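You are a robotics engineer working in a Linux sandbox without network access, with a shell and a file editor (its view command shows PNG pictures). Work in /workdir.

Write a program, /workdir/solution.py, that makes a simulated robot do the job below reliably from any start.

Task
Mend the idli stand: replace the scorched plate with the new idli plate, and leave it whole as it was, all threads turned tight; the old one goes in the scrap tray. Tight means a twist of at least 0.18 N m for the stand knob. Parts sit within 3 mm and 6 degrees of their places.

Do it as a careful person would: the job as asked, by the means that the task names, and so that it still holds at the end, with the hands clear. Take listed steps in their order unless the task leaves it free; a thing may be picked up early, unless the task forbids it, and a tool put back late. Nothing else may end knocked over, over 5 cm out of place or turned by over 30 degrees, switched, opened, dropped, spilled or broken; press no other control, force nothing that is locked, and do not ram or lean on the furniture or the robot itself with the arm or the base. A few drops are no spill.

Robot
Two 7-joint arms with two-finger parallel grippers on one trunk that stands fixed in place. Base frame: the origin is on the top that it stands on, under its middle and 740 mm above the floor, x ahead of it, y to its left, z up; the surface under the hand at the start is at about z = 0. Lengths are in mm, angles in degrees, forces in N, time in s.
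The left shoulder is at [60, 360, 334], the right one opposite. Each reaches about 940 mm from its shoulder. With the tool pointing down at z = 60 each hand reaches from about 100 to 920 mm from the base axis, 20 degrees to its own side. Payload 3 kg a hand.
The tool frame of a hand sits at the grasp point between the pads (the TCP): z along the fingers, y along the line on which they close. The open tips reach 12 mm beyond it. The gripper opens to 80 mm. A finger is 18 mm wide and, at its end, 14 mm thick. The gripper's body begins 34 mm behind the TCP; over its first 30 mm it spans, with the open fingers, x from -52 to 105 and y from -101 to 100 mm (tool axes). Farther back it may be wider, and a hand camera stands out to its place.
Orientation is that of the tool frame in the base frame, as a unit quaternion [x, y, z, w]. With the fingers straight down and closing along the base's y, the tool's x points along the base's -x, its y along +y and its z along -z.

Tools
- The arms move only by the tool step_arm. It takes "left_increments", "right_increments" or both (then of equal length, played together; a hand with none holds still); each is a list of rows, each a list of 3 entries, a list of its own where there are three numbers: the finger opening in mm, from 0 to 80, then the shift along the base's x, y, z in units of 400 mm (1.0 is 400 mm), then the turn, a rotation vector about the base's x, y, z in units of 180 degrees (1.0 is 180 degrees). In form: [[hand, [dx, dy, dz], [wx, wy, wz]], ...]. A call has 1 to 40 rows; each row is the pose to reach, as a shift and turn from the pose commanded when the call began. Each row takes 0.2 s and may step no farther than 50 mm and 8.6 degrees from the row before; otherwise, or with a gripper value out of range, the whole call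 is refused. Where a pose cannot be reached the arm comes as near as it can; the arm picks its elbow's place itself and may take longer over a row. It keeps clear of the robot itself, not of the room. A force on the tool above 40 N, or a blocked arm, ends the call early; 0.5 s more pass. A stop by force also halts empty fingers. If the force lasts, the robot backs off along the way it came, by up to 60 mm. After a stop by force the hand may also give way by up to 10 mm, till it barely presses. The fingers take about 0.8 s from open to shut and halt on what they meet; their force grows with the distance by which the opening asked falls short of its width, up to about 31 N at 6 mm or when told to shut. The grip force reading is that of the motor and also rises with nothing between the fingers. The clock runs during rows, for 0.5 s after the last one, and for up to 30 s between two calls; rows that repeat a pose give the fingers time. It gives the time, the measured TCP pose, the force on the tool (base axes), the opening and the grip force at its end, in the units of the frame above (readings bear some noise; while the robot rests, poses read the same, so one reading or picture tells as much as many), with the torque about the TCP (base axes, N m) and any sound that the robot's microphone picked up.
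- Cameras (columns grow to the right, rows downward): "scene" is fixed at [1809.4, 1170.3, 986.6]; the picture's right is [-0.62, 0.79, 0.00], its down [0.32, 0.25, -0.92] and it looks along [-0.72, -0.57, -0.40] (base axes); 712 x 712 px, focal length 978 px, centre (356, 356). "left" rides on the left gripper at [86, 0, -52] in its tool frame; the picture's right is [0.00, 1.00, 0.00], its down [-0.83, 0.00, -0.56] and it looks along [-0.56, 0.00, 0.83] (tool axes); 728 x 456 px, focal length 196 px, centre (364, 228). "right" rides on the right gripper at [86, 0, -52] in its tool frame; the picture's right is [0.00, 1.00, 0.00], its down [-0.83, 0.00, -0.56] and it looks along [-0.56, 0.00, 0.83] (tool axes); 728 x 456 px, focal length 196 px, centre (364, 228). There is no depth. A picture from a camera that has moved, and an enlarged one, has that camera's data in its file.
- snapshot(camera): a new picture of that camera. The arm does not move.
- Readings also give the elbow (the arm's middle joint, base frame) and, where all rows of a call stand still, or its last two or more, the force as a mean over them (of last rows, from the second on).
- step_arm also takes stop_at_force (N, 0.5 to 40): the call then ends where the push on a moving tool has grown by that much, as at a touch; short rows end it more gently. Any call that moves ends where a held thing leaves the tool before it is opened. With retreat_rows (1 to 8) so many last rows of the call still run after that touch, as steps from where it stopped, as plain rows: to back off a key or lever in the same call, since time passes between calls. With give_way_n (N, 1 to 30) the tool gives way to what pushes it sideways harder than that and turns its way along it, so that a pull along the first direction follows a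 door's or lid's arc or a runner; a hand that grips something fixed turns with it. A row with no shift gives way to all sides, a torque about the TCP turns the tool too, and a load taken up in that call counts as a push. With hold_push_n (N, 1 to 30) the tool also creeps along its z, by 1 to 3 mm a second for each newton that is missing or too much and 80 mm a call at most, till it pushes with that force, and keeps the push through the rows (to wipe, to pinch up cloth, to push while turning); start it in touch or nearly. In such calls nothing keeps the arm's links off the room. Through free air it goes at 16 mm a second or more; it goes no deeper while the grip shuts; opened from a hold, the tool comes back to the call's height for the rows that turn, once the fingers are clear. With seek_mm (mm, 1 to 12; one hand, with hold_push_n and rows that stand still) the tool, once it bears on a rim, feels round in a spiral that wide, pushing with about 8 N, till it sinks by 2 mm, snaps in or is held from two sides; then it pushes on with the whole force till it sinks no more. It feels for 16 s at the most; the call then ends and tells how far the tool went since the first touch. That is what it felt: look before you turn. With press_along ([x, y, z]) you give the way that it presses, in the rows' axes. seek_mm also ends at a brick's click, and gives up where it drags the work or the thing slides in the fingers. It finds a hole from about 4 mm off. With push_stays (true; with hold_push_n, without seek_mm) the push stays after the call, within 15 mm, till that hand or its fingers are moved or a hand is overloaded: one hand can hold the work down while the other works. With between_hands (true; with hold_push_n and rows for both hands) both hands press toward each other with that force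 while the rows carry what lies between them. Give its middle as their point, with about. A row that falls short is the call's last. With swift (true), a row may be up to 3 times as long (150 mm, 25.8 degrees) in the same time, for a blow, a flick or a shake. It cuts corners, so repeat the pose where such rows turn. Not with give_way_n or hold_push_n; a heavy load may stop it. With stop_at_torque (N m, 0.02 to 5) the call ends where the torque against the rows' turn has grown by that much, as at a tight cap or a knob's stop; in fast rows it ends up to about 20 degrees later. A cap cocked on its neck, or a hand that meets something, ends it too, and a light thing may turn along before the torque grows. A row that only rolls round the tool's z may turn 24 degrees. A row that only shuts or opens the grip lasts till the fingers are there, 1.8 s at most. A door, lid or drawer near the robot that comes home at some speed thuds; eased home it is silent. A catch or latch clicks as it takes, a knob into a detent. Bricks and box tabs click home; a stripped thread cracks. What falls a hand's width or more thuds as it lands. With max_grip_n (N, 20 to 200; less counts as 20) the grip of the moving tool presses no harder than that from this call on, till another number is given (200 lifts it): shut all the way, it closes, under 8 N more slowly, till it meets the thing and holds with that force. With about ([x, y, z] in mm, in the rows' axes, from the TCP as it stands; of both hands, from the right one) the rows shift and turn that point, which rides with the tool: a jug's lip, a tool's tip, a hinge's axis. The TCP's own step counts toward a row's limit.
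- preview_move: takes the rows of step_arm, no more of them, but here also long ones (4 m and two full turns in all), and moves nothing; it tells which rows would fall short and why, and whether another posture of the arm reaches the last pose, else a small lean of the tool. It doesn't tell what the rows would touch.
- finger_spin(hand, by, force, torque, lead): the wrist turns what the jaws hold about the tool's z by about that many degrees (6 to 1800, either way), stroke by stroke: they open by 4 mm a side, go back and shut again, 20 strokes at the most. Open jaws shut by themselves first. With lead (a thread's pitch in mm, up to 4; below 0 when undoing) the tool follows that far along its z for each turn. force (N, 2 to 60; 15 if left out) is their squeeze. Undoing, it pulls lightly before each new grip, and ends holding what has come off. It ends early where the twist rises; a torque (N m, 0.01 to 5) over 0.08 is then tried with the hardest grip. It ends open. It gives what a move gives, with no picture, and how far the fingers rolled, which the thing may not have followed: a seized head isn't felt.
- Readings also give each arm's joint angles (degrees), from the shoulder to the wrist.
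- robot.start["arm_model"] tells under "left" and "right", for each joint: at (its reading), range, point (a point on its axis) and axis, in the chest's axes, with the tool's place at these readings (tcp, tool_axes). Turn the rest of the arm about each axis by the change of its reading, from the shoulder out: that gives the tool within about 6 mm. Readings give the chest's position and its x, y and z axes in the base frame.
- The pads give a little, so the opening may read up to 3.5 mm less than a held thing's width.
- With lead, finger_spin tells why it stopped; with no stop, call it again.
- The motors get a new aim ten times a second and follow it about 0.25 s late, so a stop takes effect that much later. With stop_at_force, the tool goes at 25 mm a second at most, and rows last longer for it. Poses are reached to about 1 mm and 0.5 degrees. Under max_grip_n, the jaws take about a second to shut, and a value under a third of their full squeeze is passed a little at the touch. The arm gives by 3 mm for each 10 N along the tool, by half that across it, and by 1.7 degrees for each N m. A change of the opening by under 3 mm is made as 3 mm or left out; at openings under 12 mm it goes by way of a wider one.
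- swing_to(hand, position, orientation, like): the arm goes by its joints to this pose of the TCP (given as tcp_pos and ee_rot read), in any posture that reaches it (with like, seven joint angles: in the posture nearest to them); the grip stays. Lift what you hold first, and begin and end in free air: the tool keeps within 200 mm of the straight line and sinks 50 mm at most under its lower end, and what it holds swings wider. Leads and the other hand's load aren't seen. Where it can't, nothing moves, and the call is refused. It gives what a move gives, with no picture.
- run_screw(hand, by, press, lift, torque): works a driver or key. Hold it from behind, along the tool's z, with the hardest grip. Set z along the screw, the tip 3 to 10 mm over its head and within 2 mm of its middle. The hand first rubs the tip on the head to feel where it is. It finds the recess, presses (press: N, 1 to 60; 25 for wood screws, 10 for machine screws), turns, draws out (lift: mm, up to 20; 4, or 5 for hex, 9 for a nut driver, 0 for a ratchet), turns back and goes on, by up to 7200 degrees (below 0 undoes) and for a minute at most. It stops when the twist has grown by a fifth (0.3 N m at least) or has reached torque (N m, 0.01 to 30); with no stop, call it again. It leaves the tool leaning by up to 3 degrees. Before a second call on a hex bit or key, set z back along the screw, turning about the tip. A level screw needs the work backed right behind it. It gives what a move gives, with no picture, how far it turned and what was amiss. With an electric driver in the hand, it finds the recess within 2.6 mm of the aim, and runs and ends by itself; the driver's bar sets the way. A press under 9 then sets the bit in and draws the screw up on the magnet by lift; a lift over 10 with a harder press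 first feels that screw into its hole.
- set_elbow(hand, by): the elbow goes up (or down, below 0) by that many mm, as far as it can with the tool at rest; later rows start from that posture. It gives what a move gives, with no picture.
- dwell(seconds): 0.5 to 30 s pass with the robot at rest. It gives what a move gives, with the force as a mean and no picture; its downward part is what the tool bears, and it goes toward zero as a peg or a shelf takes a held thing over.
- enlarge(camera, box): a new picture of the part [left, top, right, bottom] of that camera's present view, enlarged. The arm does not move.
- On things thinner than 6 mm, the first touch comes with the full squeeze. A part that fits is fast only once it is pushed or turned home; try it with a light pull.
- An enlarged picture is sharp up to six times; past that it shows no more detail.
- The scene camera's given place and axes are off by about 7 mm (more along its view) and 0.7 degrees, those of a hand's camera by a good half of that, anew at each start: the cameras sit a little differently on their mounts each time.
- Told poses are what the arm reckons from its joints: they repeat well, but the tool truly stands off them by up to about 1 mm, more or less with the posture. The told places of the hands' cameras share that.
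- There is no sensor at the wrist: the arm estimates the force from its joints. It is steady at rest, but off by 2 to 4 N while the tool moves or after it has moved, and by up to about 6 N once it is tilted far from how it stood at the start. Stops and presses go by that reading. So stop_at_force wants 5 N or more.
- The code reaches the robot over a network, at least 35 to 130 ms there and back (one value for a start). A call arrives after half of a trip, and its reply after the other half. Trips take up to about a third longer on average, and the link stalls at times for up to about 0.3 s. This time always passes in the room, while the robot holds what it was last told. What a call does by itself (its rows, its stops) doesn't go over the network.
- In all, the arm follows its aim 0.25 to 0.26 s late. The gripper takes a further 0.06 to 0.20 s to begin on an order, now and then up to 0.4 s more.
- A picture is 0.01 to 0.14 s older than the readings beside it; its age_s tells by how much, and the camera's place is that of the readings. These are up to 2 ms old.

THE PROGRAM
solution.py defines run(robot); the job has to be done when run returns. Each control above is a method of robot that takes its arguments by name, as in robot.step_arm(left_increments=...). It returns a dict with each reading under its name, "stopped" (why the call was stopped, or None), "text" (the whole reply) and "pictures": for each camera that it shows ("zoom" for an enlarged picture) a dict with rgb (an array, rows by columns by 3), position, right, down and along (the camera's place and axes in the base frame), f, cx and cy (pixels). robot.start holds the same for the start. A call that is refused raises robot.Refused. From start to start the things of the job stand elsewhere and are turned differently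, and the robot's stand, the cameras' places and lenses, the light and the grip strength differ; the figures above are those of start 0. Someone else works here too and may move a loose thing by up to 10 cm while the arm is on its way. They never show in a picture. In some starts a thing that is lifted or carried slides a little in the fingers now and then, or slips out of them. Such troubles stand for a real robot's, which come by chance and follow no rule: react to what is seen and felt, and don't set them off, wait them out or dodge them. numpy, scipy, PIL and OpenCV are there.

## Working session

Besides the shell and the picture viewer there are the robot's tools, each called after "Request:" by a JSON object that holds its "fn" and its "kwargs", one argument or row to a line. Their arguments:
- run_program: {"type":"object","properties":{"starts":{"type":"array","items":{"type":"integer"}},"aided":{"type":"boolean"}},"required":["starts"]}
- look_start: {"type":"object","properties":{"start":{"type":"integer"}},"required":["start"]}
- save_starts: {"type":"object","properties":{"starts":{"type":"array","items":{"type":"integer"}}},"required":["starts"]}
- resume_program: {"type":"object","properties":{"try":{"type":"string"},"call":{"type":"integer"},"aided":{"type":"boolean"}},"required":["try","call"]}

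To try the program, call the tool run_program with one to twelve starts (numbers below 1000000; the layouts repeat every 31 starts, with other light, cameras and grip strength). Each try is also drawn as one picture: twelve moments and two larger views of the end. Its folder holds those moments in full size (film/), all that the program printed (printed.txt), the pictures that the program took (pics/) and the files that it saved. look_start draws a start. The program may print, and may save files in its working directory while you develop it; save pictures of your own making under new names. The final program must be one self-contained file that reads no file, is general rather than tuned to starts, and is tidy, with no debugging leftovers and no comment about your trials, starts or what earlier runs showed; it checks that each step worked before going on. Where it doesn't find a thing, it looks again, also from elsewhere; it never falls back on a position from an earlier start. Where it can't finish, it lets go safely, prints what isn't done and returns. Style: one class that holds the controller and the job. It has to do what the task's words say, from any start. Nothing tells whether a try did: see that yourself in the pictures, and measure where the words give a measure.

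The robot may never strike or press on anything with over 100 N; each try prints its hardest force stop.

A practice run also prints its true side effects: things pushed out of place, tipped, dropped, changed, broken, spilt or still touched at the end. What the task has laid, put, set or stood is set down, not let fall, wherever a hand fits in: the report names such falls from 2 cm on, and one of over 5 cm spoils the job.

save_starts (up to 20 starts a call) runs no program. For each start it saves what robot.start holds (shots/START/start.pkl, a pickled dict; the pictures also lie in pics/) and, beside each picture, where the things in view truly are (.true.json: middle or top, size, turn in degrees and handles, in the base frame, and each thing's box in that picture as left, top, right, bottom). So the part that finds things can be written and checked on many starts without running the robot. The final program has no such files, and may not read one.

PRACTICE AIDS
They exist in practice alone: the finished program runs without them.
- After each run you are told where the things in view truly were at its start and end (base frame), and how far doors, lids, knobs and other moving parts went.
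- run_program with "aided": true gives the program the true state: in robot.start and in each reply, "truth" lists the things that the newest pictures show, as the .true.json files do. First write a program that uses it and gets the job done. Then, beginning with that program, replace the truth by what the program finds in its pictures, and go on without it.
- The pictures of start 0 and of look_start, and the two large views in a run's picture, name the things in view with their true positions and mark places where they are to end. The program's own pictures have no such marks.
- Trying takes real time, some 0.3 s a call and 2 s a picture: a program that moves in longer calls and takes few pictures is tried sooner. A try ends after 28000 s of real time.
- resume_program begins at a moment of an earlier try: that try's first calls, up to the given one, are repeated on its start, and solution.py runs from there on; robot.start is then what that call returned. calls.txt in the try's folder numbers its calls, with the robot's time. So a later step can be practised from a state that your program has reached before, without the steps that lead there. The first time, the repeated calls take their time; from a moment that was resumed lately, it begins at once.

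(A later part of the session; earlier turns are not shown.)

Request:
{"fn": "run_program", "kwargs": {
  "starts": [370,346,347,348,349,350,351,352,353,354,355,356]
}}

```text
start 370: the program ran to its end; ended at 1454 s after 948 calls; force stops 0; side effects: none; picture: runs/075_start370/film.png
truly, at the start (base frame, mm): idli stand foot middle [249.0, 239.0, 82.0], turned -38.0 degrees; idli plate middle [226.0, 408.0, 21.0], turned -71.0 degrees; idli plate middle [250.0, 240.0, 69.0], turned 22.0 degrees; idli plate middle [249.0, 240.0, 99.0], turned -38.0 degrees; idli plate middle [250.0, 240.0, 129.0], turned 22.0 degrees; stand knob middle [249.0, 239.0, 163.0], turned -38.0 degrees; scorched plate middle [249.0, 239.0, 39.0], turned -38.0 degrees; scrap top [255.0, -83.0, 4.0], turned -62.0 degrees; idli stand leaflet middle [607.0, 179.0, 133.0], turned -86.0 degrees
truly, at the end (base frame, mm): idli stand foot middle [250.0, 239.0, 82.0], turned -37.0 degrees; idli plate middle [249.0, 240.0, 39.0], turned -37.0 degrees; idli plate middle [250.0, 240.0, 69.0], turned 142.0 degrees; idli plate middle [249.0, 240.0, 99.0], turned -38.0 degrees; idli plate middle [250.0, 240.0, 129.0], turned 22.0 degrees; stand knob middle [250.0, 239.0, 163.0], turned -5.0 degrees; scorched plate middle [255.0, -84.0, 25.0], turned -29.0 degrees; scrap top [255.0, -83.0, 4.0], turned -62.0 degrees
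Done: the stand is mended, its knob tightened with about 0.35 N m.

start 346: the program ran to its end; ended at 1155 s after 770 calls; force stops 0; side effects: none; picture: runs/075_start346/film.png
truly, at the start (base frame, mm): idli stand foot middle [236.0, 135.0, 82.0], turned -109.0 degrees; idli plate middle [337.0, 285.0, 21.0], turned -91.0 degrees; idli plate middle [237.0, 135.0, 69.0], turned -49.0 degrees; idli plate middle [237.0, 135.0, 99.0], turned -109.0 degrees; idli plate middle [237.0, 135.0, 129.0], turned -49.0 degrees; stand knob middle [236.0, 135.0, 163.0], turned -109.0 degrees; scorched plate middle [236.0, 135.0, 39.0], turned -109.0 degrees; idli stand leaflet middle [649.0, 159.0, 133.0], turned -97.0 degrees
truly, at the end (base frame, mm): idli stand foot middle [239.0, 135.0, 82.0], turned -109.0 degrees; idli plate middle [238.0, 135.0, 39.0], turned -110.0 degrees; idli plate middle [239.0, 135.0, 69.0], turned -51.0 degrees; idli plate middle [238.0, 135.0, 99.0], turned -111.0 degrees; idli plate middle [238.0, 135.0, 129.0], turned -51.0 degrees; stand knob middle [239.0, 135.0, 163.0], turned -86.0 degrees; scorched plate middle [275.0, -131.0, 25.0], turned -105.0 degrees; scrap top [273.0, -131.0, 4.0], turned -82.0 degrees
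put knob on: the fingers missed the knob
Done: the stand is mended, its knob tightened with about 0.52 N m.

start 347: the program ran to its end; ended at 1204 s after 801 calls; force stops 0; side effects: none; picture: runs/075_start347/film.png
truly, at the start (base frame, mm): idli stand foot middle [156.0, 178.0, 82.0], turned -131.0 degrees; idli plate middle [265.0, 414.0, 21.0], turned -88.0 degrees; idli plate middle [157.0, 178.0, 69.0], turned -72.0 degrees; idli plate middle [157.0, 178.0, 99.0], turned -131.0 degrees; idli plate middle [157.0, 178.0, 129.0], turned -71.0 degrees; stand knob middle [156.0, 178.0, 163.0], turned -131.0 degrees; scorched plate middle [156.0, 178.0, 39.0], turned -131.0 degrees; scrap top [288.0, -79.0, 4.0], turned -101.0 degrees; idli stand leaflet middle [605.0, 23.0, 133.0], turned -80.0 degrees
truly, at the end (base frame, mm): idli stand foot middle [158.0, 179.0, 82.0], turned -130.0 degrees; idli plate middle [158.0, 179.0, 39.0], turned -130.0 degrees; idli plate middle [158.0, 178.0, 69.0], turned 169.0 degrees; idli plate middle [158.0, 178.0, 99.0], turned -132.0 degrees; idli plate middle [158.0, 179.0, 129.0], turned -72.0 degrees; stand knob middle [158.0, 179.0, 163.0], turned -124.0 degrees; scorched plate middle [290.0, -78.0, 25.0], turned -129.0 degrees; scrap top [288.0, -79.0, 4.0], turned -101.0 degrees
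restack: the plate 4 is not where it was
Done: the stand is mended, its knob tightened with about 0.38 N m.

start 348: the program ran to its end; ended at 1126 s after 745 calls; force stops 0; side effects: none; picture: runs/075_start348/film.png
truly, at the start (base frame, mm): idli stand foot middle [214.0, 120.0, 82.0], turned -112.0 degrees; idli plate middle [257.0, 241.0, 23.0], turned -68.0 degrees; idli plate middle [215.0, 120.0, 69.0], turned -52.0 degrees; idli plate middle [215.0, 120.0, 99.0], turned -112.0 degrees; idli plate middle [215.0, 120.0, 129.0], turned -52.0 degrees; stand knob middle [214.0, 120.0, 163.0], turned -112.0 degrees; scorched plate middle [215.0, 120.0, 39.0], turned -113.0 degrees; scrap top [242.0, -149.0, 4.0], turned -100.0 degrees; idli stand leaflet middle [619.0, -65.0, 133.0], turned -85.0 degrees
truly, at the end (base frame, mm): idli stand foot middle [215.0, 122.0, 82.0], turned -107.0 degrees; idli plate middle [215.0, 121.0, 39.0], turned -111.0 degrees; idli plate middle [216.0, 121.0, 69.0], turned -52.0 degrees; idli plate middle [215.0, 121.0, 99.0], turned -112.0 degrees; idli plate middle [215.0, 121.0, 129.0], turned -52.0 degrees; stand knob middle [215.0, 122.0, 163.0], turned -65.0 degrees; scorched plate middle [242.0, -149.0, 25.0], turned -113.0 degrees; scrap top [242.0, -149.0, 4.0], turned -100.0 degrees
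Done: the stand is mended, its knob tightened with about 0.40 N m.

start 349: the program ran to its end; ended at 1183 s after 789 calls; force stops 0; side effects: none; picture: runs/075_start349/film.png
truly, at the start (base frame, mm): idli stand foot middle [359.0, 176.0, 82.0], turned 21.0 degrees; idli plate middle [242.0, 323.0, 21.0], turned -115.0 degrees; idli plate middle [360.0, 177.0, 69.0], turned 86.0 degrees; idli plate middle [360.0, 177.0, 99.0], turned 27.0 degrees; idli plate middle [359.0, 177.0, 129.0], turned 87.0 degrees; stand knob middle [359.0, 176.0, 163.0], turned 14.0 degrees; scorched plate middle [359.0, 177.0, 39.0], turned 33.0 degrees; scrap top [298.0, -146.0, 4.0], turned -106.0 degrees; idli stand leaflet middle [653.0, 180.0, 133.0], turned -87.0 degrees; scrap tray middle [298.0, -146.0, 14.0], turned -106.0 degrees
truly, at the end (base frame, mm): idli stand foot middle [361.0, 177.0, 82.0], turned 27.0 degrees; idli plate middle [361.0, 178.0, 39.0], turned -92.0 degrees; idli plate middle [360.0, 178.0, 69.0], turned 88.0 degrees; idli plate middle [361.0, 178.0, 99.0], turned 27.0 degrees; idli plate middle [361.0, 178.0, 129.0], turned 87.0 degrees; stand knob middle [361.0, 177.0, 163.0], turned 64.0 degrees; scorched plate middle [299.0, -147.0, 25.0], turned 30.0 degrees; scrap top [298.0, -146.0, 4.0], turned -106.0 degrees
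unstack: the left hand stopped in row 9 (left hand): the held thing left the tool; the commanded pose is now the measured one
Done: the stand is mended, its knob tightened with about 0.42 N m.

start 350: the program ran to its end; ended at 1187 s after 763 calls; force stops 0; side effects: none; picture: runs/075_start350/film.png
truly, at the start (base frame, mm): idli stand foot middle [163.0, 147.0, 82.0], turned -131.0 degrees; idli plate middle [358.0, 357.0, 21.0], turned -100.0 degrees; idli plate middle [163.0, 146.0, 69.0], turned -71.0 degrees; idli plate middle [164.0, 147.0, 99.0], turned -131.0 degrees; idli plate middle [164.0, 146.0, 129.0], turned -70.0 degrees; stand knob middle [163.0, 147.0, 163.0], turned -131.0 degrees; scorched plate middle [163.0, 147.0, 39.0], turned -131.0 degrees; scrap top [260.0, -141.0, 4.0], turned -69.0 degrees; idli stand leaflet middle [603.0, 44.0, 133.0], turned -93.0 degrees
truly, at the end (base frame, mm): idli stand foot middle [163.0, 147.0, 82.0], turned -129.0 degrees; idli plate middle [164.0, 146.0, 39.0], turned -129.0 degrees; idli plate middle [164.0, 147.0, 69.0], turned -69.0 degrees; idli plate middle [164.0, 147.0, 99.0], turned -129.0 degrees; idli plate middle [164.0, 147.0, 129.0], turned -70.0 degrees; stand knob middle [163.0, 147.0, 163.0], turned -96.0 degrees; scorched plate middle [261.0, -140.0, 25.0], turned -124.0 degrees; scrap top [260.0, -141.0, 4.0], turned -69.0 degrees
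Done: the stand is mended, its knob tightened with about 0.46 N m.

start 351: the program ran to its end; ended at 1096 s after 752 calls; force stops 0; side effects: none; picture: runs/075_start351/film.png
truly, at the start (base frame, mm): idli stand foot middle [270.0, 24.0, 82.0], turned -108.0 degrees; idli plate middle [414.0, 283.0, 21.0], turned -101.0 degrees; idli plate middle [270.0, 24.0, 69.0], turned -48.0 degrees; idli plate middle [271.0, 25.0, 99.0], turned -108.0 degrees; idli plate middle [271.0, 24.0, 129.0], turned -48.0 degrees; stand knob middle [270.0, 24.0, 163.0], turned -108.0 degrees; scorched plate middle [270.0, 24.0, 39.0], turned -108.0 degrees; scrap top [259.0, -218.0, 4.0], turned -103.0 degrees; idli stand leaflet middle [655.0, -40.0, 133.0], turned -84.0 degrees
truly, at the end (base frame, mm): idli stand foot middle [271.0, 24.0, 82.0], turned -107.0 degrees; idli plate middle [271.0, 24.0, 39.0], turned -107.0 degrees; idli plate middle [272.0, 24.0, 69.0], turned -48.0 degrees; idli plate middle [271.0, 23.0, 99.0], turned -107.0 degrees; idli plate middle [271.0, 24.0, 129.0], turned -48.0 degrees; stand knob middle [271.0, 24.0, 163.0], turned -133.0 degrees; scorched plate middle [260.0, -219.0, 25.0], turned -99.0 degrees; scrap top [259.0, -218.0, 4.0], turned -103.0 degrees
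Done: the stand is mended, its knob tightened with about 0.47 N m.

start 352: the program ran to its end; ended at 1170 s after 780 calls; force stops 0; side effects: none; picture: runs/075_start352/film.png
truly, at the start (base frame, mm): idli stand foot middle [323.0, 164.0, 82.0], turned -91.0 degrees; idli plate middle [389.0, 333.0, 21.0], turned -79.0 degrees; idli plate middle [323.0, 164.0, 69.0], turned -31.0 degrees; idli plate middle [324.0, 164.0, 99.0], turned -91.0 degrees; idli plate middle [324.0, 164.0, 129.0], turned -31.0 degrees; stand knob middle [323.0, 164.0, 163.0], turned -91.0 degrees; scorched plate middle [323.0, 164.0, 39.0], turned -91.0 degrees; scrap top [187.0, -61.0, 4.0], turned -93.0 degrees; idli stand leaflet middle [636.0, 253.0, 133.0], turned -96.0 degrees
truly, at the end (base frame, mm): idli stand foot middle [323.0, 164.0, 82.0], turned -91.0 degrees; idli plate middle [324.0, 164.0, 39.0], turned -91.0 degrees; idli plate middle [324.0, 164.0, 69.0], turned -32.0 degrees; idli plate middle [324.0, 164.0, 99.0], turned -92.0 degrees; idli plate middle [324.0, 164.0, 129.0], turned -32.0 degrees; stand knob middle [323.0, 164.0, 163.0], turned -51.0 degrees; scorched plate middle [187.0, -60.0, 25.0], turned -118.0 degrees; scrap top [187.0, -61.0, 4.0], turned -93.0 degrees
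Done: the stand is mended, its knob tightened with about 0.40 N m.

start 353: the program ran to its end; ended at 1155 s after 815 calls; force stops 0; side effects: none; picture: runs/075_start353/film.png
truly, at the start (base frame, mm): idli stand foot middle [394.0, 87.0, 82.0], turned -44.0 degrees; idli plate middle [359.0, 315.0, 21.0], turned -98.0 degrees; idli plate middle [394.0, 87.0, 69.0], turned 16.0 degrees; idli plate middle [394.0, 87.0, 99.0], turned -44.0 degrees; idli plate middle [395.0, 88.0, 129.0], turned 16.0 degrees; stand knob middle [394.0, 87.0, 163.0], turned -44.0 degrees; scorched plate middle [394.0, 87.0, 39.0], turned -44.0 degrees; scrap top [386.0, -179.0, 4.0], turned -88.0 degrees; scrap tray middle [386.0, -179.0, 14.0], turned -88.0 degrees; idli stand leaflet middle [648.0, 62.0, 133.0], turned -98.0 degrees
truly, at the end (base frame, mm): idli stand foot middle [395.0, 87.0, 82.0], turned -42.0 degrees; idli plate middle [395.0, 87.0, 39.0], turned -42.0 degrees; idli plate middle [395.0, 87.0, 69.0], turned 17.0 degrees; idli plate middle [396.0, 87.0, 99.0], turned -43.0 degrees; idli plate middle [396.0, 87.0, 129.0], turned 16.0 degrees; stand knob middle [395.0, 87.0, 163.0], turned 5.0 degrees; scorched plate middle [386.0, -178.0, 25.0], turned -36.0 degrees; scrap top [386.0, -179.0, 4.0], turned -88.0 degrees
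Done: the stand is mended, its knob tightened with about 0.38 N m.

start 354: the program ran to its end; ended at 1329 s after 879 calls; force stops 0; side effects: none; picture: runs/075_start354/film.png
truly, at the start (base frame, mm): idli stand foot middle [321.0, 104.0, 82.0], turned -65.0 degrees; idli plate middle [345.0, 268.0, 21.0], turned 29.0 degrees; idli plate middle [321.0, 104.0, 69.0], turned 18.0 degrees; idli plate middle [322.0, 104.0, 99.0], turned -31.0 degrees; idli plate middle [321.0, 104.0, 129.0], turned 29.0 degrees; stand knob middle [321.0, 104.0, 163.0], turned -64.0 degrees; scorched plate middle [322.0, 104.0, 39.0], turned -32.0 degrees; idli stand leaflet middle [659.0, 3.0, 133.0], turned -98.0 degrees
truly, at the end (base frame, mm): idli stand foot middle [322.0, 104.0, 82.0], turned -63.0 degrees; idli plate middle [322.0, 104.0, 39.0], turned -30.0 degrees; idli plate middle [322.0, 103.0, 69.0], turned 30.0 degrees; idli plate middle [322.0, 103.0, 99.0], turned -31.0 degrees; idli plate middle [322.0, 104.0, 129.0], turned 150.0 degrees; stand knob middle [322.0, 104.0, 163.0], turned -35.0 degrees; scorched plate middle [301.0, -153.0, 25.0], turned -15.0 degrees; scrap top [290.0, -174.0, 4.0], turned -105.0 degrees
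loosen: the stand is not as it was left
restack: the left hand stopped in row 5 (left hand): the held thing left the tool; the commanded pose is now the measured one
Done: the stand is mended, its knob tightened with about 0.42 N m.

start 355: the program ran to its end; ended at 1251 s after 812 calls; force stops 0; side effects: none; picture: runs/075_start355/film.png
truly, at the start (base frame, mm): idli stand foot middle [327.0, 170.0, 82.0], turned -68.0 degrees; idli plate middle [243.0, 323.0, 21.0], turned -89.0 degrees; idli plate middle [327.0, 170.0, 69.0], turned -8.0 degrees; idli plate middle [327.0, 170.0, 99.0], turned -68.0 degrees; idli plate middle [327.0, 170.0, 129.0], turned -8.0 degrees; stand knob middle [327.0, 170.0, 163.0], turned -68.0 degrees; scorched plate middle [327.0, 170.0, 39.0], turned -68.0 degrees; scrap top [330.0, -95.0, 4.0], turned -95.0 degrees; idli stand leaflet middle [608.0, -22.0, 133.0], turned -75.0 degrees; scrap tray middle [330.0, -95.0, 14.0], turned -95.0 degrees
truly, at the end (base frame, mm): idli stand foot middle [329.0, 170.0, 82.0], turned -67.0 degrees; idli plate middle [328.0, 170.0, 39.0], turned -68.0 degrees; idli plate middle [329.0, 170.0, 69.0], turned -7.0 degrees; idli plate middle [329.0, 170.0, 99.0], turned 172.0 degrees; idli plate middle [329.0, 170.0, 129.0], turned -8.0 degrees; stand knob middle [329.0, 170.0, 163.0], turned 65.0 degrees; scorched plate middle [331.0, -95.0, 25.0], turned -60.0 degrees; scrap top [330.0, -95.0, 4.0], turned -95.0 degrees
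restack: something is under what the left hand is setting down
restack: the plate 3 is not where it was
Done: the stand is mended, its knob tightened with about 0.52 N m.

start 356: the program ran to its end; ended at 1093 s after 749 calls; force stops 0; side effects: none; picture: runs/075_start356/film.png
truly, at the start (base frame, mm): idli stand foot middle [333.0, 160.0, 82.0], turned -129.0 degrees; idli plate middle [412.0, 223.0, 27.0], turned -88.0 degrees; idli plate middle [333.0, 159.0, 69.0], turned -69.0 degrees; idli plate middle [333.0, 159.0, 99.0], turned -129.0 degrees; idli plate middle [333.0, 160.0, 129.0], turned -69.0 degrees; stand knob middle [333.0, 160.0, 163.0], turned -129.0 degrees; scorched plate middle [333.0, 161.0, 39.0], turned -133.0 degrees; scrap top [186.0, -125.0, 4.0], turned 85.0 degrees; idli stand leaflet middle [628.0, -108.0, 133.0], turned -106.0 degrees
truly, at the end (base frame, mm): idli stand foot middle [334.0, 158.0, 82.0], turned -130.0 degrees; idli plate middle [334.0, 159.0, 39.0], turned -129.0 degrees; idli plate middle [333.0, 159.0, 69.0], turned -69.0 degrees; idli plate middle [333.0, 158.0, 99.0], turned -129.0 degrees; idli plate middle [333.0, 158.0, 129.0], turned -69.0 degrees; stand knob middle [334.0, 158.0, 163.0], turned -81.0 degrees; scorched plate middle [187.0, -126.0, 25.0], turned -135.0 degrees; scrap top [186.0, -125.0, 4.0], turned 85.0 degrees
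Done: the stand is mended, its knob tightened with about 0.37 N m.
```

View /workdir/runs/075_start354/film.png

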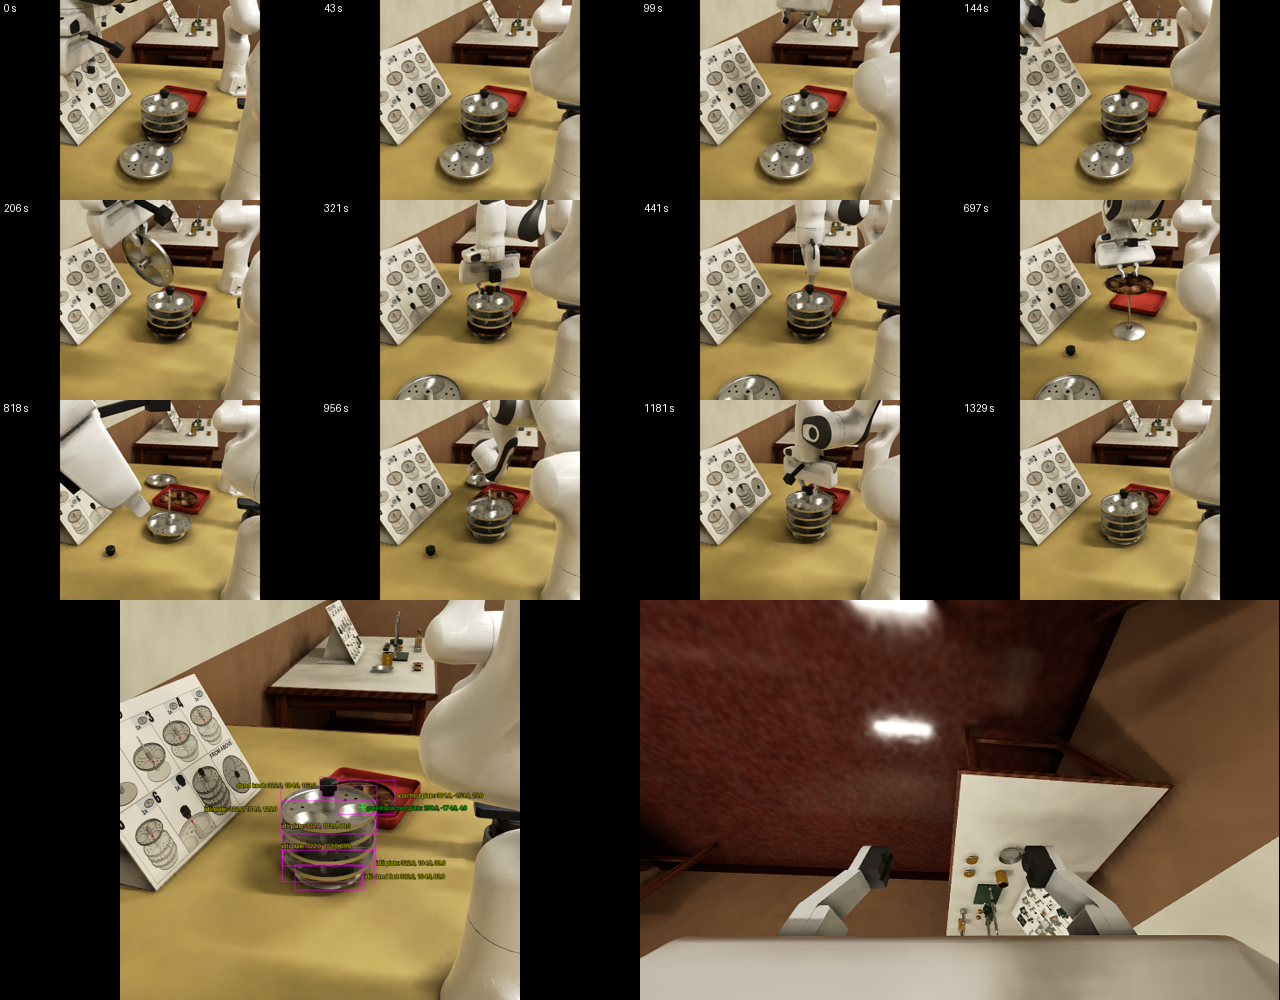

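```bash
cd /workdir && ls runs/075_start354/film | tr '\n' ' '; ls runs/075_start354/pics | grep -E "(left|right).png" | tr '\n' ' '; awk '$4=="swing_to"||$4=="snapshot"{printf "%s %d %s;", $1,$2,substr($4,1,2)}' runs/075_start354/calls.txt | cut -c400-1500
```

```text
00_0s.png 01_43s.png 02_99s.png 03_144s.png 04_206s.png 05_321s.png 06_441s.png 07_697s.png 08_818s.png 09_956s.png 10_1181s.png 11_1329s.png 000_left.png 000_right.png 009_left.png 016_right.png 023_left.png 030_right.png 445_left.png 548_left.png 936_right.png  722 sw;467 777 sw;494 811 sw;497 814 sw;498 814 sn;499 817 sw;502 821 sw;542 880 sw;582 938 sw;625 994 sw;668 1042 sw;839 1269 sw;842 1280 sw;871 1316 sw;874 1320 sw;876 1321 sn;878 1324 sw;
```

```bash
cd /workdir && cmp src.py solution.py && echo same && wc -l solution.py && python3 -m py_compile solution.py && grep -n "open(\|pickle\|truth\|imwrite\|\.save(\|np\.load\|import " solution.py; grep -n "^class \|^def " solution.py; ls runs | tail -15; ls runs/075_start354; cat runs/075_start354/printed.txt
```

```text
same
1677 solution.py
6:import itertools
8:import cv2
9:import numpy as np
10:from scipy.optimize import least_squares
11:from scipy.spatial.transform import Rotation
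53:def turn(axis, degrees):
57:def rotvec(rotation):
61:def pose(position=(0, 0, 0), rotation=np.eye(3)):
68:def tool_pose(position, yaw, lean, bank=0):
73:def scoop_pose(side, out=71, z=48, bank=SCOOP):
78:def transfers(source, goals, turns, leans, yaws=np.arange(-180, 180, 15)):
84:def nudge(v):
88:def at_height(T, z):
94:def apply(T, points):
100:def apart(A, B):
104:def alike(A, B):
108:def yaw_of(T):
112:def heading_of(vector):
116:def tilt_of(T):
120:def wrap(angle, period=360):
124:def polar(radius, angle):
128:def spread(points, gap):
137:def outline(circles):
172:class IdliStandMender:
1676:def run(robot):
073_start339
074_start332
074_start337
075_start346
075_start347
075_start348
075_start349
075_start350
075_start351
075_start352
075_start353
075_start354
075_start355
075_start356
075_start370
calls.txt
film
film.png
pics
printed.txt
solution.py
loosen: the stand is not as it was left
restack: the left hand stopped in row 5 (left hand): the held thing left the tool; the commanded pose is now the measured one
Done: the stand is mended, its knob tightened with about 0.42 N m.
```

```bash
cd /workdir && sed -n 1,420p solution.py
```

```text
"""Mend the idli stand: swap its scorched plate for the new one and screw the knob tight again.

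Lengths are in mm and angles in degrees; poses are 4 x 4 matrices in the base frame.
A step that goes wrong raises RuntimeError, upon which the robot looks round and tries it again.
"""
import itertools

import cv2
import numpy as np
from scipy.optimize import least_squares
from scipy.spatial.transform import Rotation

SIDE = {'left': 1, 'right': -1}
DOWN = np.diag([-1.0, 1.0, -1.0])

# The parts; heights count from the underside of each.
PLATE_RADIUS, FACE_TOP, RIM_TOP, HUB_BOTTOM, HUB_TOP = 80, 13.8, 22, 12, 42
LEVELS, FIRST_SEAT, SPACING, STAGGER, ROD_TOP = 4, 18, 30, 60, 164
KNOB_RADIUS, NECK_RADIUS, KNOB_HEIGHT, KNOB_SEAT = 14.4, 9.7, 26, 150
THREAD_LENGTH, THREAD_ANGLE = 6, 6 * 360
TRAY_SIZE, TRAY_FLOOR, TRAY_TOP = 210, 4, 28
HUB_WIDTH, KNOB_WIDTH, EDGE_WIDTH = (18, 24), (23, 36), (0.7, 14)  # the least and most that the shut fingers read on each

# The way of working.
LEAN = 42           # a hand on a hub leans so far that the rod passes in front of it
LOWEST_ON_ROD = 66.7  # any lower, and the rod's tip meets the camera's bracket
UPRIGHT_CAMERA = 34  # at this lean the hand's camera looks straight down
PAD_MIDDLE, GRIP_DEPTH, KNOB_GRIP = 3, 6, 17
ROLLS = 75, 45, 22.5  # how far the wrist rolls either way on the knob: the most that it has room for
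TIPPING = 50, -30   # from one lean to the other the hand turns a knob on the table by nearly a quarter
SCOOP = 44          # banked so far, the open hand gets one fingertip down to the table
WIGGLE = 25         # turning the knob so far on the rod's tip lets it slip on
HOVER, HIGH = 220, 380
KNOB_ROOM = 45      # bare table round a place for the knob
TALLEST = 280       # height granted to whatever else stands on the table
FARTHEST = 780      # a wall may stand behind the table: the hand goes no farther ahead
HUB_SHUT = 12       # this opening squeezes a hub fully, but leaves the rod free if the plate slips out
PUSH = 15           # N on the knob, so that the table holds the stand against the twist
TIGHT = 0.32        # N m, with a margin over the 0.18 asked for
NIP = 7.5           # the last of the thread is taken in turns of this size
BEARING_ANGLE = 300  # screwed on so far, the knob bears the stand
CREEP = 5           # the round foot creeps about so far with the knob that is run off
MOST_STEPS, MOST_TROUBLES = 60, 10
CELL, MAP_HALF, SURVEYED = 5, 900, 650  # the map's grid and half width; how far from the middle things are looked for
STAND, KNOB, NEW, SCORCHED = 'stand', 'knob', 'new plate', 'scorched plate'

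# Balls (x, y, z, radius) that fill the hand and wrist, in the tool frame.
HAND_BALLS = np.array([(0, y, -62, 32) for y in (-72, -36, 0, 36, 72)]
                      + [(93, 0, -69, 22), (55, 0, -84, 12), (-40, 0, -66, 22),
                         (0, 0, -115, 46), (0, 0, -160, 48), (0, 0, -215, 50)], float)


def turn(axis, degrees):
    return Rotation.from_rotvec(np.multiply.outer(degrees, np.eye(3)['xyz'.index(axis)]), degrees=True).as_matrix()


def rotvec(rotation):
    return Rotation.from_matrix(rotation).as_rotvec(degrees=True)


def pose(position=(0, 0, 0), rotation=np.eye(3)):
    """A pose, or a stack of them."""
    T = np.zeros(np.broadcast_shapes(np.shape(position)[:-1], np.shape(rotation)[:-2]) + (4, 4))
    T[..., :3, :3], T[..., :3, 3], T[..., 3, 3] = rotation, position, 1
    return T


def tool_pose(position, yaw, lean, bank=0):
    """The fingers point down; the hand then leans toward `yaw` from them, or banks to the right of that."""
    return pose(position, turn('z', yaw) @ turn('y', lean) @ turn('x', bank) @ DOWN)


def scoop_pose(side, out=71, z=48, bank=SCOOP):
    """The hand banked toward +x, with the finger of one side below the other."""
    return tool_pose((out, 0, z), 90 * side, 0, bank * side)


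def transfers(source, goals, turns, leans, yaws=np.arange(-180, 180, 15)):
    """All pairs of a grip at the source and a drop at a goal, with the first and the last lean."""
    yaw, goal, twist = (a.ravel() for a in np.meshgrid(yaws, np.arange(len(goals)), turns))
    return np.stack([tool_pose(source, yaw, leans[0]), tool_pose(np.array(goals)[goal], yaw + twist, leans[-1])], 1)


def nudge(v):
    return pose(v[:3], Rotation.from_rotvec(v[3:], degrees=True).as_matrix())


def at_height(T, z):
    T = T.copy()
    T[..., 2, 3] = z
    return T


def apply(T, points):
    """Points given in a frame, or in each of a stack of frames, as points of the base frame."""
    shift = T[:3, 3] if T.ndim == 2 else T[..., None, :3, 3]
    return np.asarray(points, float) @ np.swapaxes(T[..., :3, :3], -1, -2) + shift


def apart(A, B):
    return np.linalg.norm(A[..., :2, 3] - B[..., :2, 3], axis=-1)


def alike(A, B):
    return apart(A, B) < 50 and abs(A - B)[:3, :3].max() < 0.3


def yaw_of(T):
    return np.degrees(np.arctan2(-T[..., 0, 1], T[..., 1, 1]))


def heading_of(vector):
    return np.degrees(np.arctan2(vector[..., 1], vector[..., 0]))


def tilt_of(T):
    return np.degrees(np.arccos(np.clip(T[2, 2], -1, 1)))


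def wrap(angle, period=360):
    return (angle + period / 2) % period - period / 2


def polar(radius, angle):
    return np.stack([radius * np.cos(np.radians(angle)), radius * np.sin(np.radians(angle))], -1)


def spread(points, gap):
    """Those of the points, taken in their order, that keep a gap from each other."""
    kept = []
    while len(points):
        kept.append(points[0])
        points = points[np.linalg.norm(points - points[0], axis=1) > gap]
    return kept


def outline(circles):
    """Points and outward normals on level circles given as (x, y, z, radius, count)."""
    points, normals = [], []
    for x, y, z, radius, count in circles:
        normals.append(np.c_[polar(1, (np.arange(count) + 0.5) * 360 / count), np.zeros(count)])
        points.append([x, y, z] + radius * normals[-1])
    return np.vstack(points), np.vstack(normals)


CUPS = [(*polar(46, a), FACE_TOP, 28.5, 30) for a in (0, 120, 240)]
HOLES = [(*polar(r, a + b), FACE_TOP, 3.28, 10)
         for a in (60, 180, 300) for r, b in ((45, 0), (62, -9.75), (62, 9.75))]
RIM = [(0, 0, RIM_TOP, PLATE_RADIUS, 48), (0, 0, RIM_TOP, PLATE_RADIUS - 1.5, 24)]
HUB = [(0, 0, HUB_TOP, 11, 16), (0, 0, HUB_TOP, 4.65, 8)]
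FACE, FLAT, PLATE = outline(CUPS + HOLES), outline(CUPS + HOLES + RIM), outline(CUPS + HOLES + RIM + HUB)
UNDERSIDE = outline(CUPS + HOLES + [(0, 0, FACE_TOP, 78.3, 48), (0, 0, FACE_TOP, 79.7, 24), (0, 0, FACE_TOP, 5.5, 24)])
RIM_UNDERSIDE = outline([(0, 0, HUB_BOTTOM, PLATE_RADIUS, 24)])[0]
OVERTURN = pose((0, 0, FACE_TOP + HUB_BOTTOM), turn('x', 180))  # puts a plate's underside where its face was
KNOB_PARTS = (outline([(0, 0, -7.5, KNOB_RADIUS, 24), (0, 0, 7, KNOB_RADIUS, 24), (0, 0, 9, 1, 4)])[0],
              outline([(0, 0, -17, NECK_RADIUS, 24), (0, 0, -7.5, NECK_RADIUS, 24)])[0])
KNOB_RESTS = ([pose((0, 0, 17)), pose((0, 0, 9), turn('x', 180))]  # upright, upside down, and on its side
              + [pose((0, 0, KNOB_RADIUS), turn('z', a) @ turn('y', 90)) for a in range(0, 360, 10)])
FOOT = outline([(0, 0, 2, 60.5, 90)])
MIDDLE = pose((300, 0, 0))
SIDESTEPS = pose(np.vstack([(0, 0, 0), outline([(0, 0, 0, 1.4, 6), (0, 0, 0, 2.8, 10)])[0]]))  # to feel for a bore's middle

# The middles of balls of 20 mm radius that fill what is carried, from the TCP.
NO_LOAD, KNOB_LOAD = np.zeros((0, 3)), np.array([(0, 0, -10)])
PLATE_LOAD, HANGING_LOAD = outline([(0, 0, -20, 60, 8)])[0], outline([(0, 0, -180, 100, 8)])[0]

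AHEAD = {hand: tool_pose((500, 260 * side, 480), 0, 0) for hand, side in SIDE.items()}
ASIDE = {hand: tool_pose((280, 740 * side, 480), 60 * side, 0) for hand, side in SIDE.items()}
PARKED = {hand: tool_pose((100, 1020 * side, 420), 86 * side, 0) for hand, side in SIDE.items()}


class IdliStandMender:
    def __init__(self, robot):
        self.robot = robot
        self.readings = dict(robot.start)
        self.opening = dict.fromkeys(SIDE, 80)
        self.arms = {hand: {key: np.array(value, float) for key, value in robot.start['arm_model'][hand].items()}
                     for hand in SIDE}
        self.chest = pose(robot.start['chest position'], np.transpose(robot.start['chest axes']))
        self.camera_error = {hand: np.eye(4) for hand in SIDE}
        self.calibrated = set()
        self.blank_view = {}
        for hand in SIDE:
            view = self.as_view(hand, robot.start['pictures'][hand])
            self.blank_view[hand] = dict(view, camera=np.linalg.inv(self.tcp(hand)) @ view['camera'])
        self.table_colour = {}
        self.free = self.tall_distance = None
        self.stand = self.top = self.tray = None   # the stand's foot, its top plate, the scrap tray
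        self.home = None                           # the top plate's first pose
        self.put_backs = 0                         # tries at taking the stand back there
        self.stack = ['plate %d' % (level + 1) for level in range(LEVELS)]
        self.wanted = list(self.stack)
        self.yaws = []                             # the lowest plate's yaw, as each plate of the stack implied it
        self.lag = 0                               # how far the foot has turned without its plates
        self.count = None                          # plates on the stand when it was last seen
        self.top_scorched = False
        self.screwed = THREAD_ANGLE                # how far the knob is turned onto its thread; None while it is off
        self.knob_hemmed_in = False                # plates are being taken off to get at the knob
        self.twist_reached = None
        self.inspected = False
        self.missing = None                        # the thing that is in the hand, or lost
        self.blocked = []
        self.lying = {}                            # name: pose, of the loose things on the table
        self.hand = None                           # the hand at work
        self.refuge = None                         # tool pose in which what is held can be set down
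        self.cruise = HOVER                        # the height at which the present route is travelled

    # ------------------------------------------------------------------ moving

    def call(self, control, **arguments):
        reply = getattr(self.robot, control)(**arguments)
        self.readings.update(reply)
        return reply

    def tcp(self, hand):
        return pose(self.readings[hand + '_tcp_pos'], Rotation.from_quat(self.readings[hand + '_ee_rot']).as_matrix())

    def rows(self, hand, poses):
        here = self.tcp(hand)
        return {hand + '_increments': [[self.opening[hand], ((T[:3, 3] - here[:3, 3]) / 400).tolist(),
                                        (rotvec(T[:3, :3] @ here[:3, :3].T) / 180).tolist()] for T in poses]}

    def between(self, hand, A, B, share, arc=True):
        """The pose part way from A to B, on a line that is straight or that bends round the shoulder."""
        position = A[..., :3, 3] + share * (B[..., :3, 3] - A[..., :3, 3])
        if arc:
            shoulder = self.shoulder(hand)
            a, b, line = ((spot[..., :2] - shoulder) @ [1, 1j] for spot in (A[..., 3], B[..., 3], position))
            bend = a * (b / a) ** share
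            position[..., :2] = shoulder + polar(np.maximum(abs(line), np.minimum(abs(bend), 300)), np.angle(bend, deg=True))
        whole = rotvec(B[..., :3, :3] @ np.swapaxes(A[..., :3, :3], -1, -2))
        return pose(position, Rotation.from_rotvec(share * whole, degrees=True).as_matrix() @ A[..., :3, :3])

    def move(self, goal, step=45, arc=False, touch=None, slack=15):
        """Ease the working hand to a pose; with `touch` (N), return whether it met something."""
        hand, start = self.hand, self.tcp(self.hand)
        samples = np.array([self.between(hand, start, goal, s, arc)[:3, 3] for s in np.linspace(0, 1, 21)])
        length = 20 * np.linalg.norm(np.diff(samples, axis=0), axis=1).max()
        angle = np.linalg.norm(rotvec(goal[:3, :3] @ start[:3, :3].T))
        count = int(max(length / step, angle / 8.2) * np.pi / 2) + 1
        poses = [self.between(hand, start, goal, np.sin(np.pi / 2 * (i + 1) / count) ** 2, arc) for i in range(count)]
        options = {'stop_at_force': touch} if touch else {}
        for first in range(0, count, 40):
            stopped = self.call('step_arm', **self.rows(hand, poses[first:first + 40]), **options)['stopped']
            if stopped and touch and 'force on the tool' in stopped:
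                return True
            if stopped:
                raise RuntimeError('the %s hand %s' % (hand, stopped))
        if np.linalg.norm(self.tcp(hand)[:3, 3] - goal[:3, 3]) > slack:
            raise RuntimeError('the %s hand fell short of its goal' % hand)
        return False

    def settle(self, goal):
        """Take out what error is left after a move in free air."""
        for _ in range(3):
            self.call('dwell', seconds=0.5)
            miss = np.linalg.inv(goal) @ self.tcp(self.hand)
            if np.linalg.norm(miss[:3, 3]) < 0.4 and np.linalg.norm(rotvec(miss[:3, :3])) < 0.3:
                return
            self.move(goal)

    def lift(self, z, **options):
        return self.move(at_height(self.tcp(self.hand), z), **options)

    def cross(self, goal, step=30):
        """Go over to hover above a pose, at the height that the route calls for."""
        if self.tcp(self.hand)[2, 3] < self.cruise - 10:
            self.lift(self.cruise, step=step)
        self.move(at_height(goal, self.cruise), step, arc=True)
        if self.cruise > HOVER:
            self.lift(HOVER, step=step)
        self.call('dwell', seconds=0.5)

    def in_reach(self, poses):
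        return 'every row is in reach' in self.robot.preview_move(**self.rows(self.hand, poses))['text']

    def ways_up(self, z):
        """Ways from here to a height: straight up, then the roomiest that turn first and veer to the table's middle."""
        here = self.tcp(self.hand)
        yield [at_height(here, z)]
        yaw, share = (a.ravel() for a in np.meshgrid(np.arange(-90, 91, 15), (0, 0.3, 0.6, 1)))
        turned = pose(here[:3, 3], turn('z', yaw) @ here[:3, :3])
        goals = pose(np.outer(share, (MIDDLE - here)[:3, 3] * (1, 1, 0))) @ at_height(turned, z)
        ways = np.stack([turned, at_height(turned, max(here[2, 3], HOVER - 20)), goals], 1)
        joints, merit = np.tile(self.readings[self.hand + '_joint angles'], (len(ways), 1)), -abs(yaw) / 5 - 20 * share
        for T in ways.swapaxes(0, 1):
            joints, margin = self.track(self.hand, joints, T, 8)
            merit += margin
        yield from ways[np.argsort(-merit)[:20]]

    def rise(self, z):
        """Take the empty hand up, keeping clear of the robot."""
        way = next(filter(self.in_reach, self.ways_up(z)), None)
        if way is not None:
            for T in way:
                self.move(T, 35)
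        elif self.tcp(self.hand)[2, 3] < HOVER - 25 or not self.swing_to(AHEAD[self.hand]):
            self.lift(z, step=35)

    def set_fingers(self, opening):
        self.opening[self.hand] = opening
        self.call('step_arm', **self.rows(self.hand, [self.tcp(self.hand)]))

    def roll(self, angle, step, **options):
        """Turn the tool about its own axis, clockwise as seen from behind; return how far it got."""
        start, count = self.tcp(self.hand), int(abs(angle) / step) + 1
        poses = [start @ pose(rotation=turn('z', angle * (i + 1) / count)) for i in range(count)]
        poses = [start] * (3 if 'hold_push_n' in options else 0) + poses
        stopped = self.call('step_arm', **self.rows(self.hand, poses), **options)['stopped']
        if stopped:
            raise RuntimeError('the %s hand %s' % (self.hand, stopped))
        return rotvec(start[:3, :3].T @ self.tcp(self.hand)[:3, :3])[2]

    def holds(self, width):
        return width[0] < self.readings[self.hand + '_gripper_width'] < width[1]

    def check_held(self, width, name):
        if not self.holds(width):
            raise RuntimeError('the %s has slipped out' % name)

    def swing_to(self, goal, joints=None):
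        """Go to a pose by the joints; return whether there is such a way."""
        if joints is None:
            options, margin = self.postures(self.hand, goal[None])
            joints = options[0, margin[0].argmax()]
        way = self.forward(self.hand, np.linspace(self.readings[self.hand + '_joint angles'], joints, 12))[0]
        ahead = (apply(way, HAND_BALLS[:, :3])[..., 0] + HAND_BALLS[:, 3]).max(1)
        if ahead.max() > max(FARTHEST, ahead[0]):
            return False
        try:
            reply = self.call('swing_to', hand=self.hand, position=goal[:3, 3].tolist(), like=joints.tolist(),
                              orientation=Rotation.from_matrix(goal[:3, :3]).as_quat().tolist())
        except self.robot.Refused:
            return False
        if reply['stopped']:
            raise RuntimeError('the %s hand %s' % (self.hand, reply['stopped']))
        return True

    def swing(self, hand, goal, joints=None):
        """Take an empty hand up and over to a pose high above the table; return whether it got there."""
        self.hand = hand
        if apart(self.tcp(hand), PARKED[hand]) < 50:
            self.move(ASIDE[hand], arc=True)
        if self.tcp(hand)[2, 3] < HIGH - 10:
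            self.rise(HIGH)
        return self.swing_to(goal, joints) or self.swing_to(AHEAD[hand]) and self.swing_to(goal, joints)

    def park(self, hand):
        """Stretch an arm out to its side, clear of the table and of the other arm."""
        if apart(self.tcp(hand), PARKED[hand]) > 20:
            if not self.swing(hand, ASIDE[hand]):
                raise RuntimeError('the %s arm cannot get out of the way' % hand)
            self.move(PARKED[hand], arc=True)

    def take_turn(self, hand):
        self.park(next(other for other in SIDE if other != hand))
        self.hand = hand

    # ------------------------------------------------------------------ planning

    def shoulder(self, hand):
        return apply(self.chest, self.arms[hand]['point'][0])[:2]

    def forward(self, hand, joints):
        """Tool poses, and the joints' points and axes, for rows of joint angles."""
        arm, T = self.arms[hand], np.tile(self.chest, (len(joints), 1, 1))
        points, axes = [], []
        for angle, point, axis in zip((joints - arm['at']).T, arm['point'], arm['axis']):
            points.append(T[:, :3, :3] @ point + T[:, :3, 3])
            axes.append(T[:, :3, :3] @ axis)
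            rotation = Rotation.from_rotvec(np.outer(angle, axis), degrees=True).as_matrix()
            T = T @ pose(point - rotation @ point, rotation)
        return T @ pose(arm['tcp'], arm['tool_axes'].T), np.stack(points, 1), np.stack(axes, 1)

    def track(self, hand, joints, goals, rounds=3, load=NO_LOAD):
        """Lead the joints to the goals as the arm would; return them with the margin that is left."""
        low, high = self.arms[hand]['range'].T
        for left in range(rounds, -1, -1):
            T, points, axes = self.forward(hand, joints)
            miss = np.c_[(goals[:, :3, 3] - T[:, :3, 3]) / 300,
                         np.radians(rotvec(goals[:, :3, :3] @ T[:, :3, :3].transpose(0, 2, 1)))]
            if left:
                J = np.dstack([np.cross(axes, T[:, None, :3, 3] - points) / 300, axes])
                change = np.degrees(J @ np.linalg.solve(J.transpose(0, 2, 1) @ J + 0.003 * np.eye(6), miss[..., None]))
                change = change[..., 0] / np.maximum(1, abs(change).max(1) / 30)
                joints = np.clip(joints + change, low, high)
        margin = np.minimum(self.clearance(hand, T, points, axes, load), 3 * np.minimum(joints - low, high - joints).min(1))
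        return joints, np.where(np.linalg.norm(miss, axis=1) < 0.01, np.minimum(margin, 45), -99)

    def clearance(self, hand, T, points, axes, load):
        """Least distance of the arm and its load from the robot and from what stands about."""
        def beside(start, end, radius):
            line = np.subtract(end, start)
            share = np.clip((balls - start) @ line / (line @ line), 0, 1)
            return np.linalg.norm(balls - start - share[..., None] * line, axis=-1) - radius

        def over(distance, top):
            return np.hypot(np.maximum(distance, 0), np.maximum(balls[..., 2] - top, 0))

        elbow, wrist = points[:, 3], points[:, 4]
        forearm = wrist - axes[:, 4] * np.sum((wrist - elbow) * axes[:, 4], 1, keepdims=True)
        arm = [(points[:, 1] + points[:, 2]) / 2, points[:, 2], elbow + 45 * axes[:, 3], elbow - 45 * axes[:, 3],
               0.7 * forearm + 0.3 * wrist, 0.35 * forearm + 0.65 * wrist, wrist + 55 * axes[:, 5], wrist - 55 * axes[:, 5]]
        balls = np.concatenate([np.stack(arm, 1), apply(T, HAND_BALLS[:, :3]), load + T[:, None, :3, 3]], 1)
        radii = np.r_[np.full(len(arm), 58), HAND_BALLS[:, 3], np.full(len(load), 20)]
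        x, y = self.shoulder(hand)
        own_base = np.minimum(beside((x + 24, y, 0), (x + 24, y, 340), 81), beside((x - 56, y, 350), (x + 56, y, 350), 66))
        own_base[:, :5] = np.inf
        trunk = [beside((0, 0, 110), (-190, 0, 1000), 18), beside((-80, 0, 0), (30, 0, 0), 89)]
        other_arm = [beside((x + 24, -y, 0), (x + 24, -y, 340), 81), beside((x - 56, -y, 350), (x + 56, -y, 350), 100),
                     beside((x, -y, 334), (x, -1.5 * y, 620), 80)]
        gaps = np.min([own_base, *trunk, *other_arm], 0)
        guarded = np.arange(len(radii)) < len(arm) + len(HAND_BALLS)  # what the robot keeps clear of itself by itself
        gaps = [np.maximum(gaps, guarded * (gaps + radii + 25) / 2), FARTHEST - balls[..., 0]]
        if self.tall_distance is not None:
            gaps.append(over(self.from_tall(balls), TALLEST))
            away = np.linalg.norm(balls[..., :2] - self.stand[:2, 3], axis=-1)
            stand = np.minimum(over(away - PLATE_RADIUS, self.seat(len(self.stack) - 1) + RIM_TOP), over(away - 15, ROD_TOP))
            gaps.append(np.where(((apart(T, self.stand) > 30) & (len(load) == 0))[:, None], stand, np.inf))
        return (np.min(gaps, 0) - radii).min(1)
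```

```bash
cd /workdir && for d in runs/075_*; do cmp $d/solution.py solution.py && echo "$d same: $(cat $d/printed.txt | tr '\n' '|')"; done; sed -n 485,560p runs/075_start354/calls.txt | cut -c1-220
```

```text
runs/075_start346 same: put knob on: the fingers missed the knob|Done: the stand is mended, its knob tightened with about 0.52 N m.|
runs/075_start347 same: restack: the plate 4 is not where it was|Done: the stand is mended, its knob tightened with about 0.38 N m.|
runs/075_start348 same: Done: the stand is mended, its knob tightened with about 0.40 N m.|
runs/075_start349 same: unstack: the left hand stopped in row 9 (left hand): the held thing left the tool; the commanded pose is now the measured one|Done: the stand is mended, its knob tightened with about 0.42 N m.|
runs/075_start350 same: Done: the stand is mended, its knob tightened with about 0.46 N m.|
runs/075_start351 same: Done: the stand is mended, its knob tightened with about 0.47 N m.|
runs/075_start352 same: Done: the stand is mended, its knob tightened with about 0.40 N m.|
runs/075_start353 same: Done: the stand is mended, its knob tightened with about 0.38 N m.|
runs/075_start354 same: loosen: the stand is not as it was left|restack: the left hand stopped in row 5 (left hand): the held thing left the tool; the commanded pose is now the measured one|Done: the stand is mended, its knob tightened with about 0.42 N m.|
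runs/075_start355 same: restack: something is under what the left hand is setting down|restack: the plate 3 is not where it was|Done: the stand is mended, its knob tightened with about 0.52 N m.|
runs/075_start356 same: Done: the stand is mended, its knob tightened with about 0.37 N m.|
runs/075_start370 same: Done: the stand is mended, its knob tightened with about 0.35 N m.|
485 798.8 s step_arm
486 800.4 s step_arm
487 801.9 s step_arm
488 803.3 s step_arm
489 803.3 s preview_move
490 804.9 s step_arm
491 806.0 s dwell
492 806.3 s preview_move
493 808.5 s step_arm
494 811.6 s swing_to
495 812.7 s dwell
496 812.8 s enlarge
497 814.5 s swing_to
498 814.6 s snapshot
499 817.9 s swing_to
500 819.0 s dwell
501 819.1 s enlarge
502 821.8 s swing_to
503 821.9 s preview_move
504 824.5 s step_arm
505 825.5 s dwell
506 825.6 s enlarge
507 831.2 s step_arm
508 832.2 s dwell
509 832.3 s enlarge
510 834.1 s step_arm
511 835.2 s dwell
512 835.3 s enlarge
513 836.5 s dwell
514 837.5 s step_arm
515 838.5 s dwell
516 839.3 s step_arm
517 840.5 s dwell
518 841.3 s step_arm
519 843.1 s step_arm
520 844.5 s step_arm
521 846.1 s step_arm
522 848.5 s step_arm
523 849.5 s dwell
524 849.6 s enlarge
525 857.5 s step_arm
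526 858.6 s dwell
527 858.7 s enlarge
528 860.4 s step_arm
529 861.5 s dwell
530 862.3 s step_arm
531 863.4 s dwell
532 865.4 s step_arm
533 869.6 s step_arm
534 871.5 s step_arm
535 872.9 s step_arm
536 873.0 s preview_move
537 875.0 s step_arm
538 876.1 s dwell
539 876.2 s enlarge
540 876.5 s preview_move
541 878.7 s step_arm
542 880.4 s swing_to
543 880.5 s preview_move
544 882.3 s step_arm
545 883.4 s dwell
546 883.4 s enlarge
547 889.2 s step_arm
548 890.2 s dwell
549 890.3 s enlarge
550 892.1 s step_arm
551 893.2 s dwell
552 893.3 s enlarge
553 894.5 s dwell
554 895.5 s step_arm
555 896.6 s dwell
556 897.4 s step_arm
557 898.5 s dwell
558 899.2 s step_arm
559 901.0 s step_arm
560 902.4 s step_arm
```

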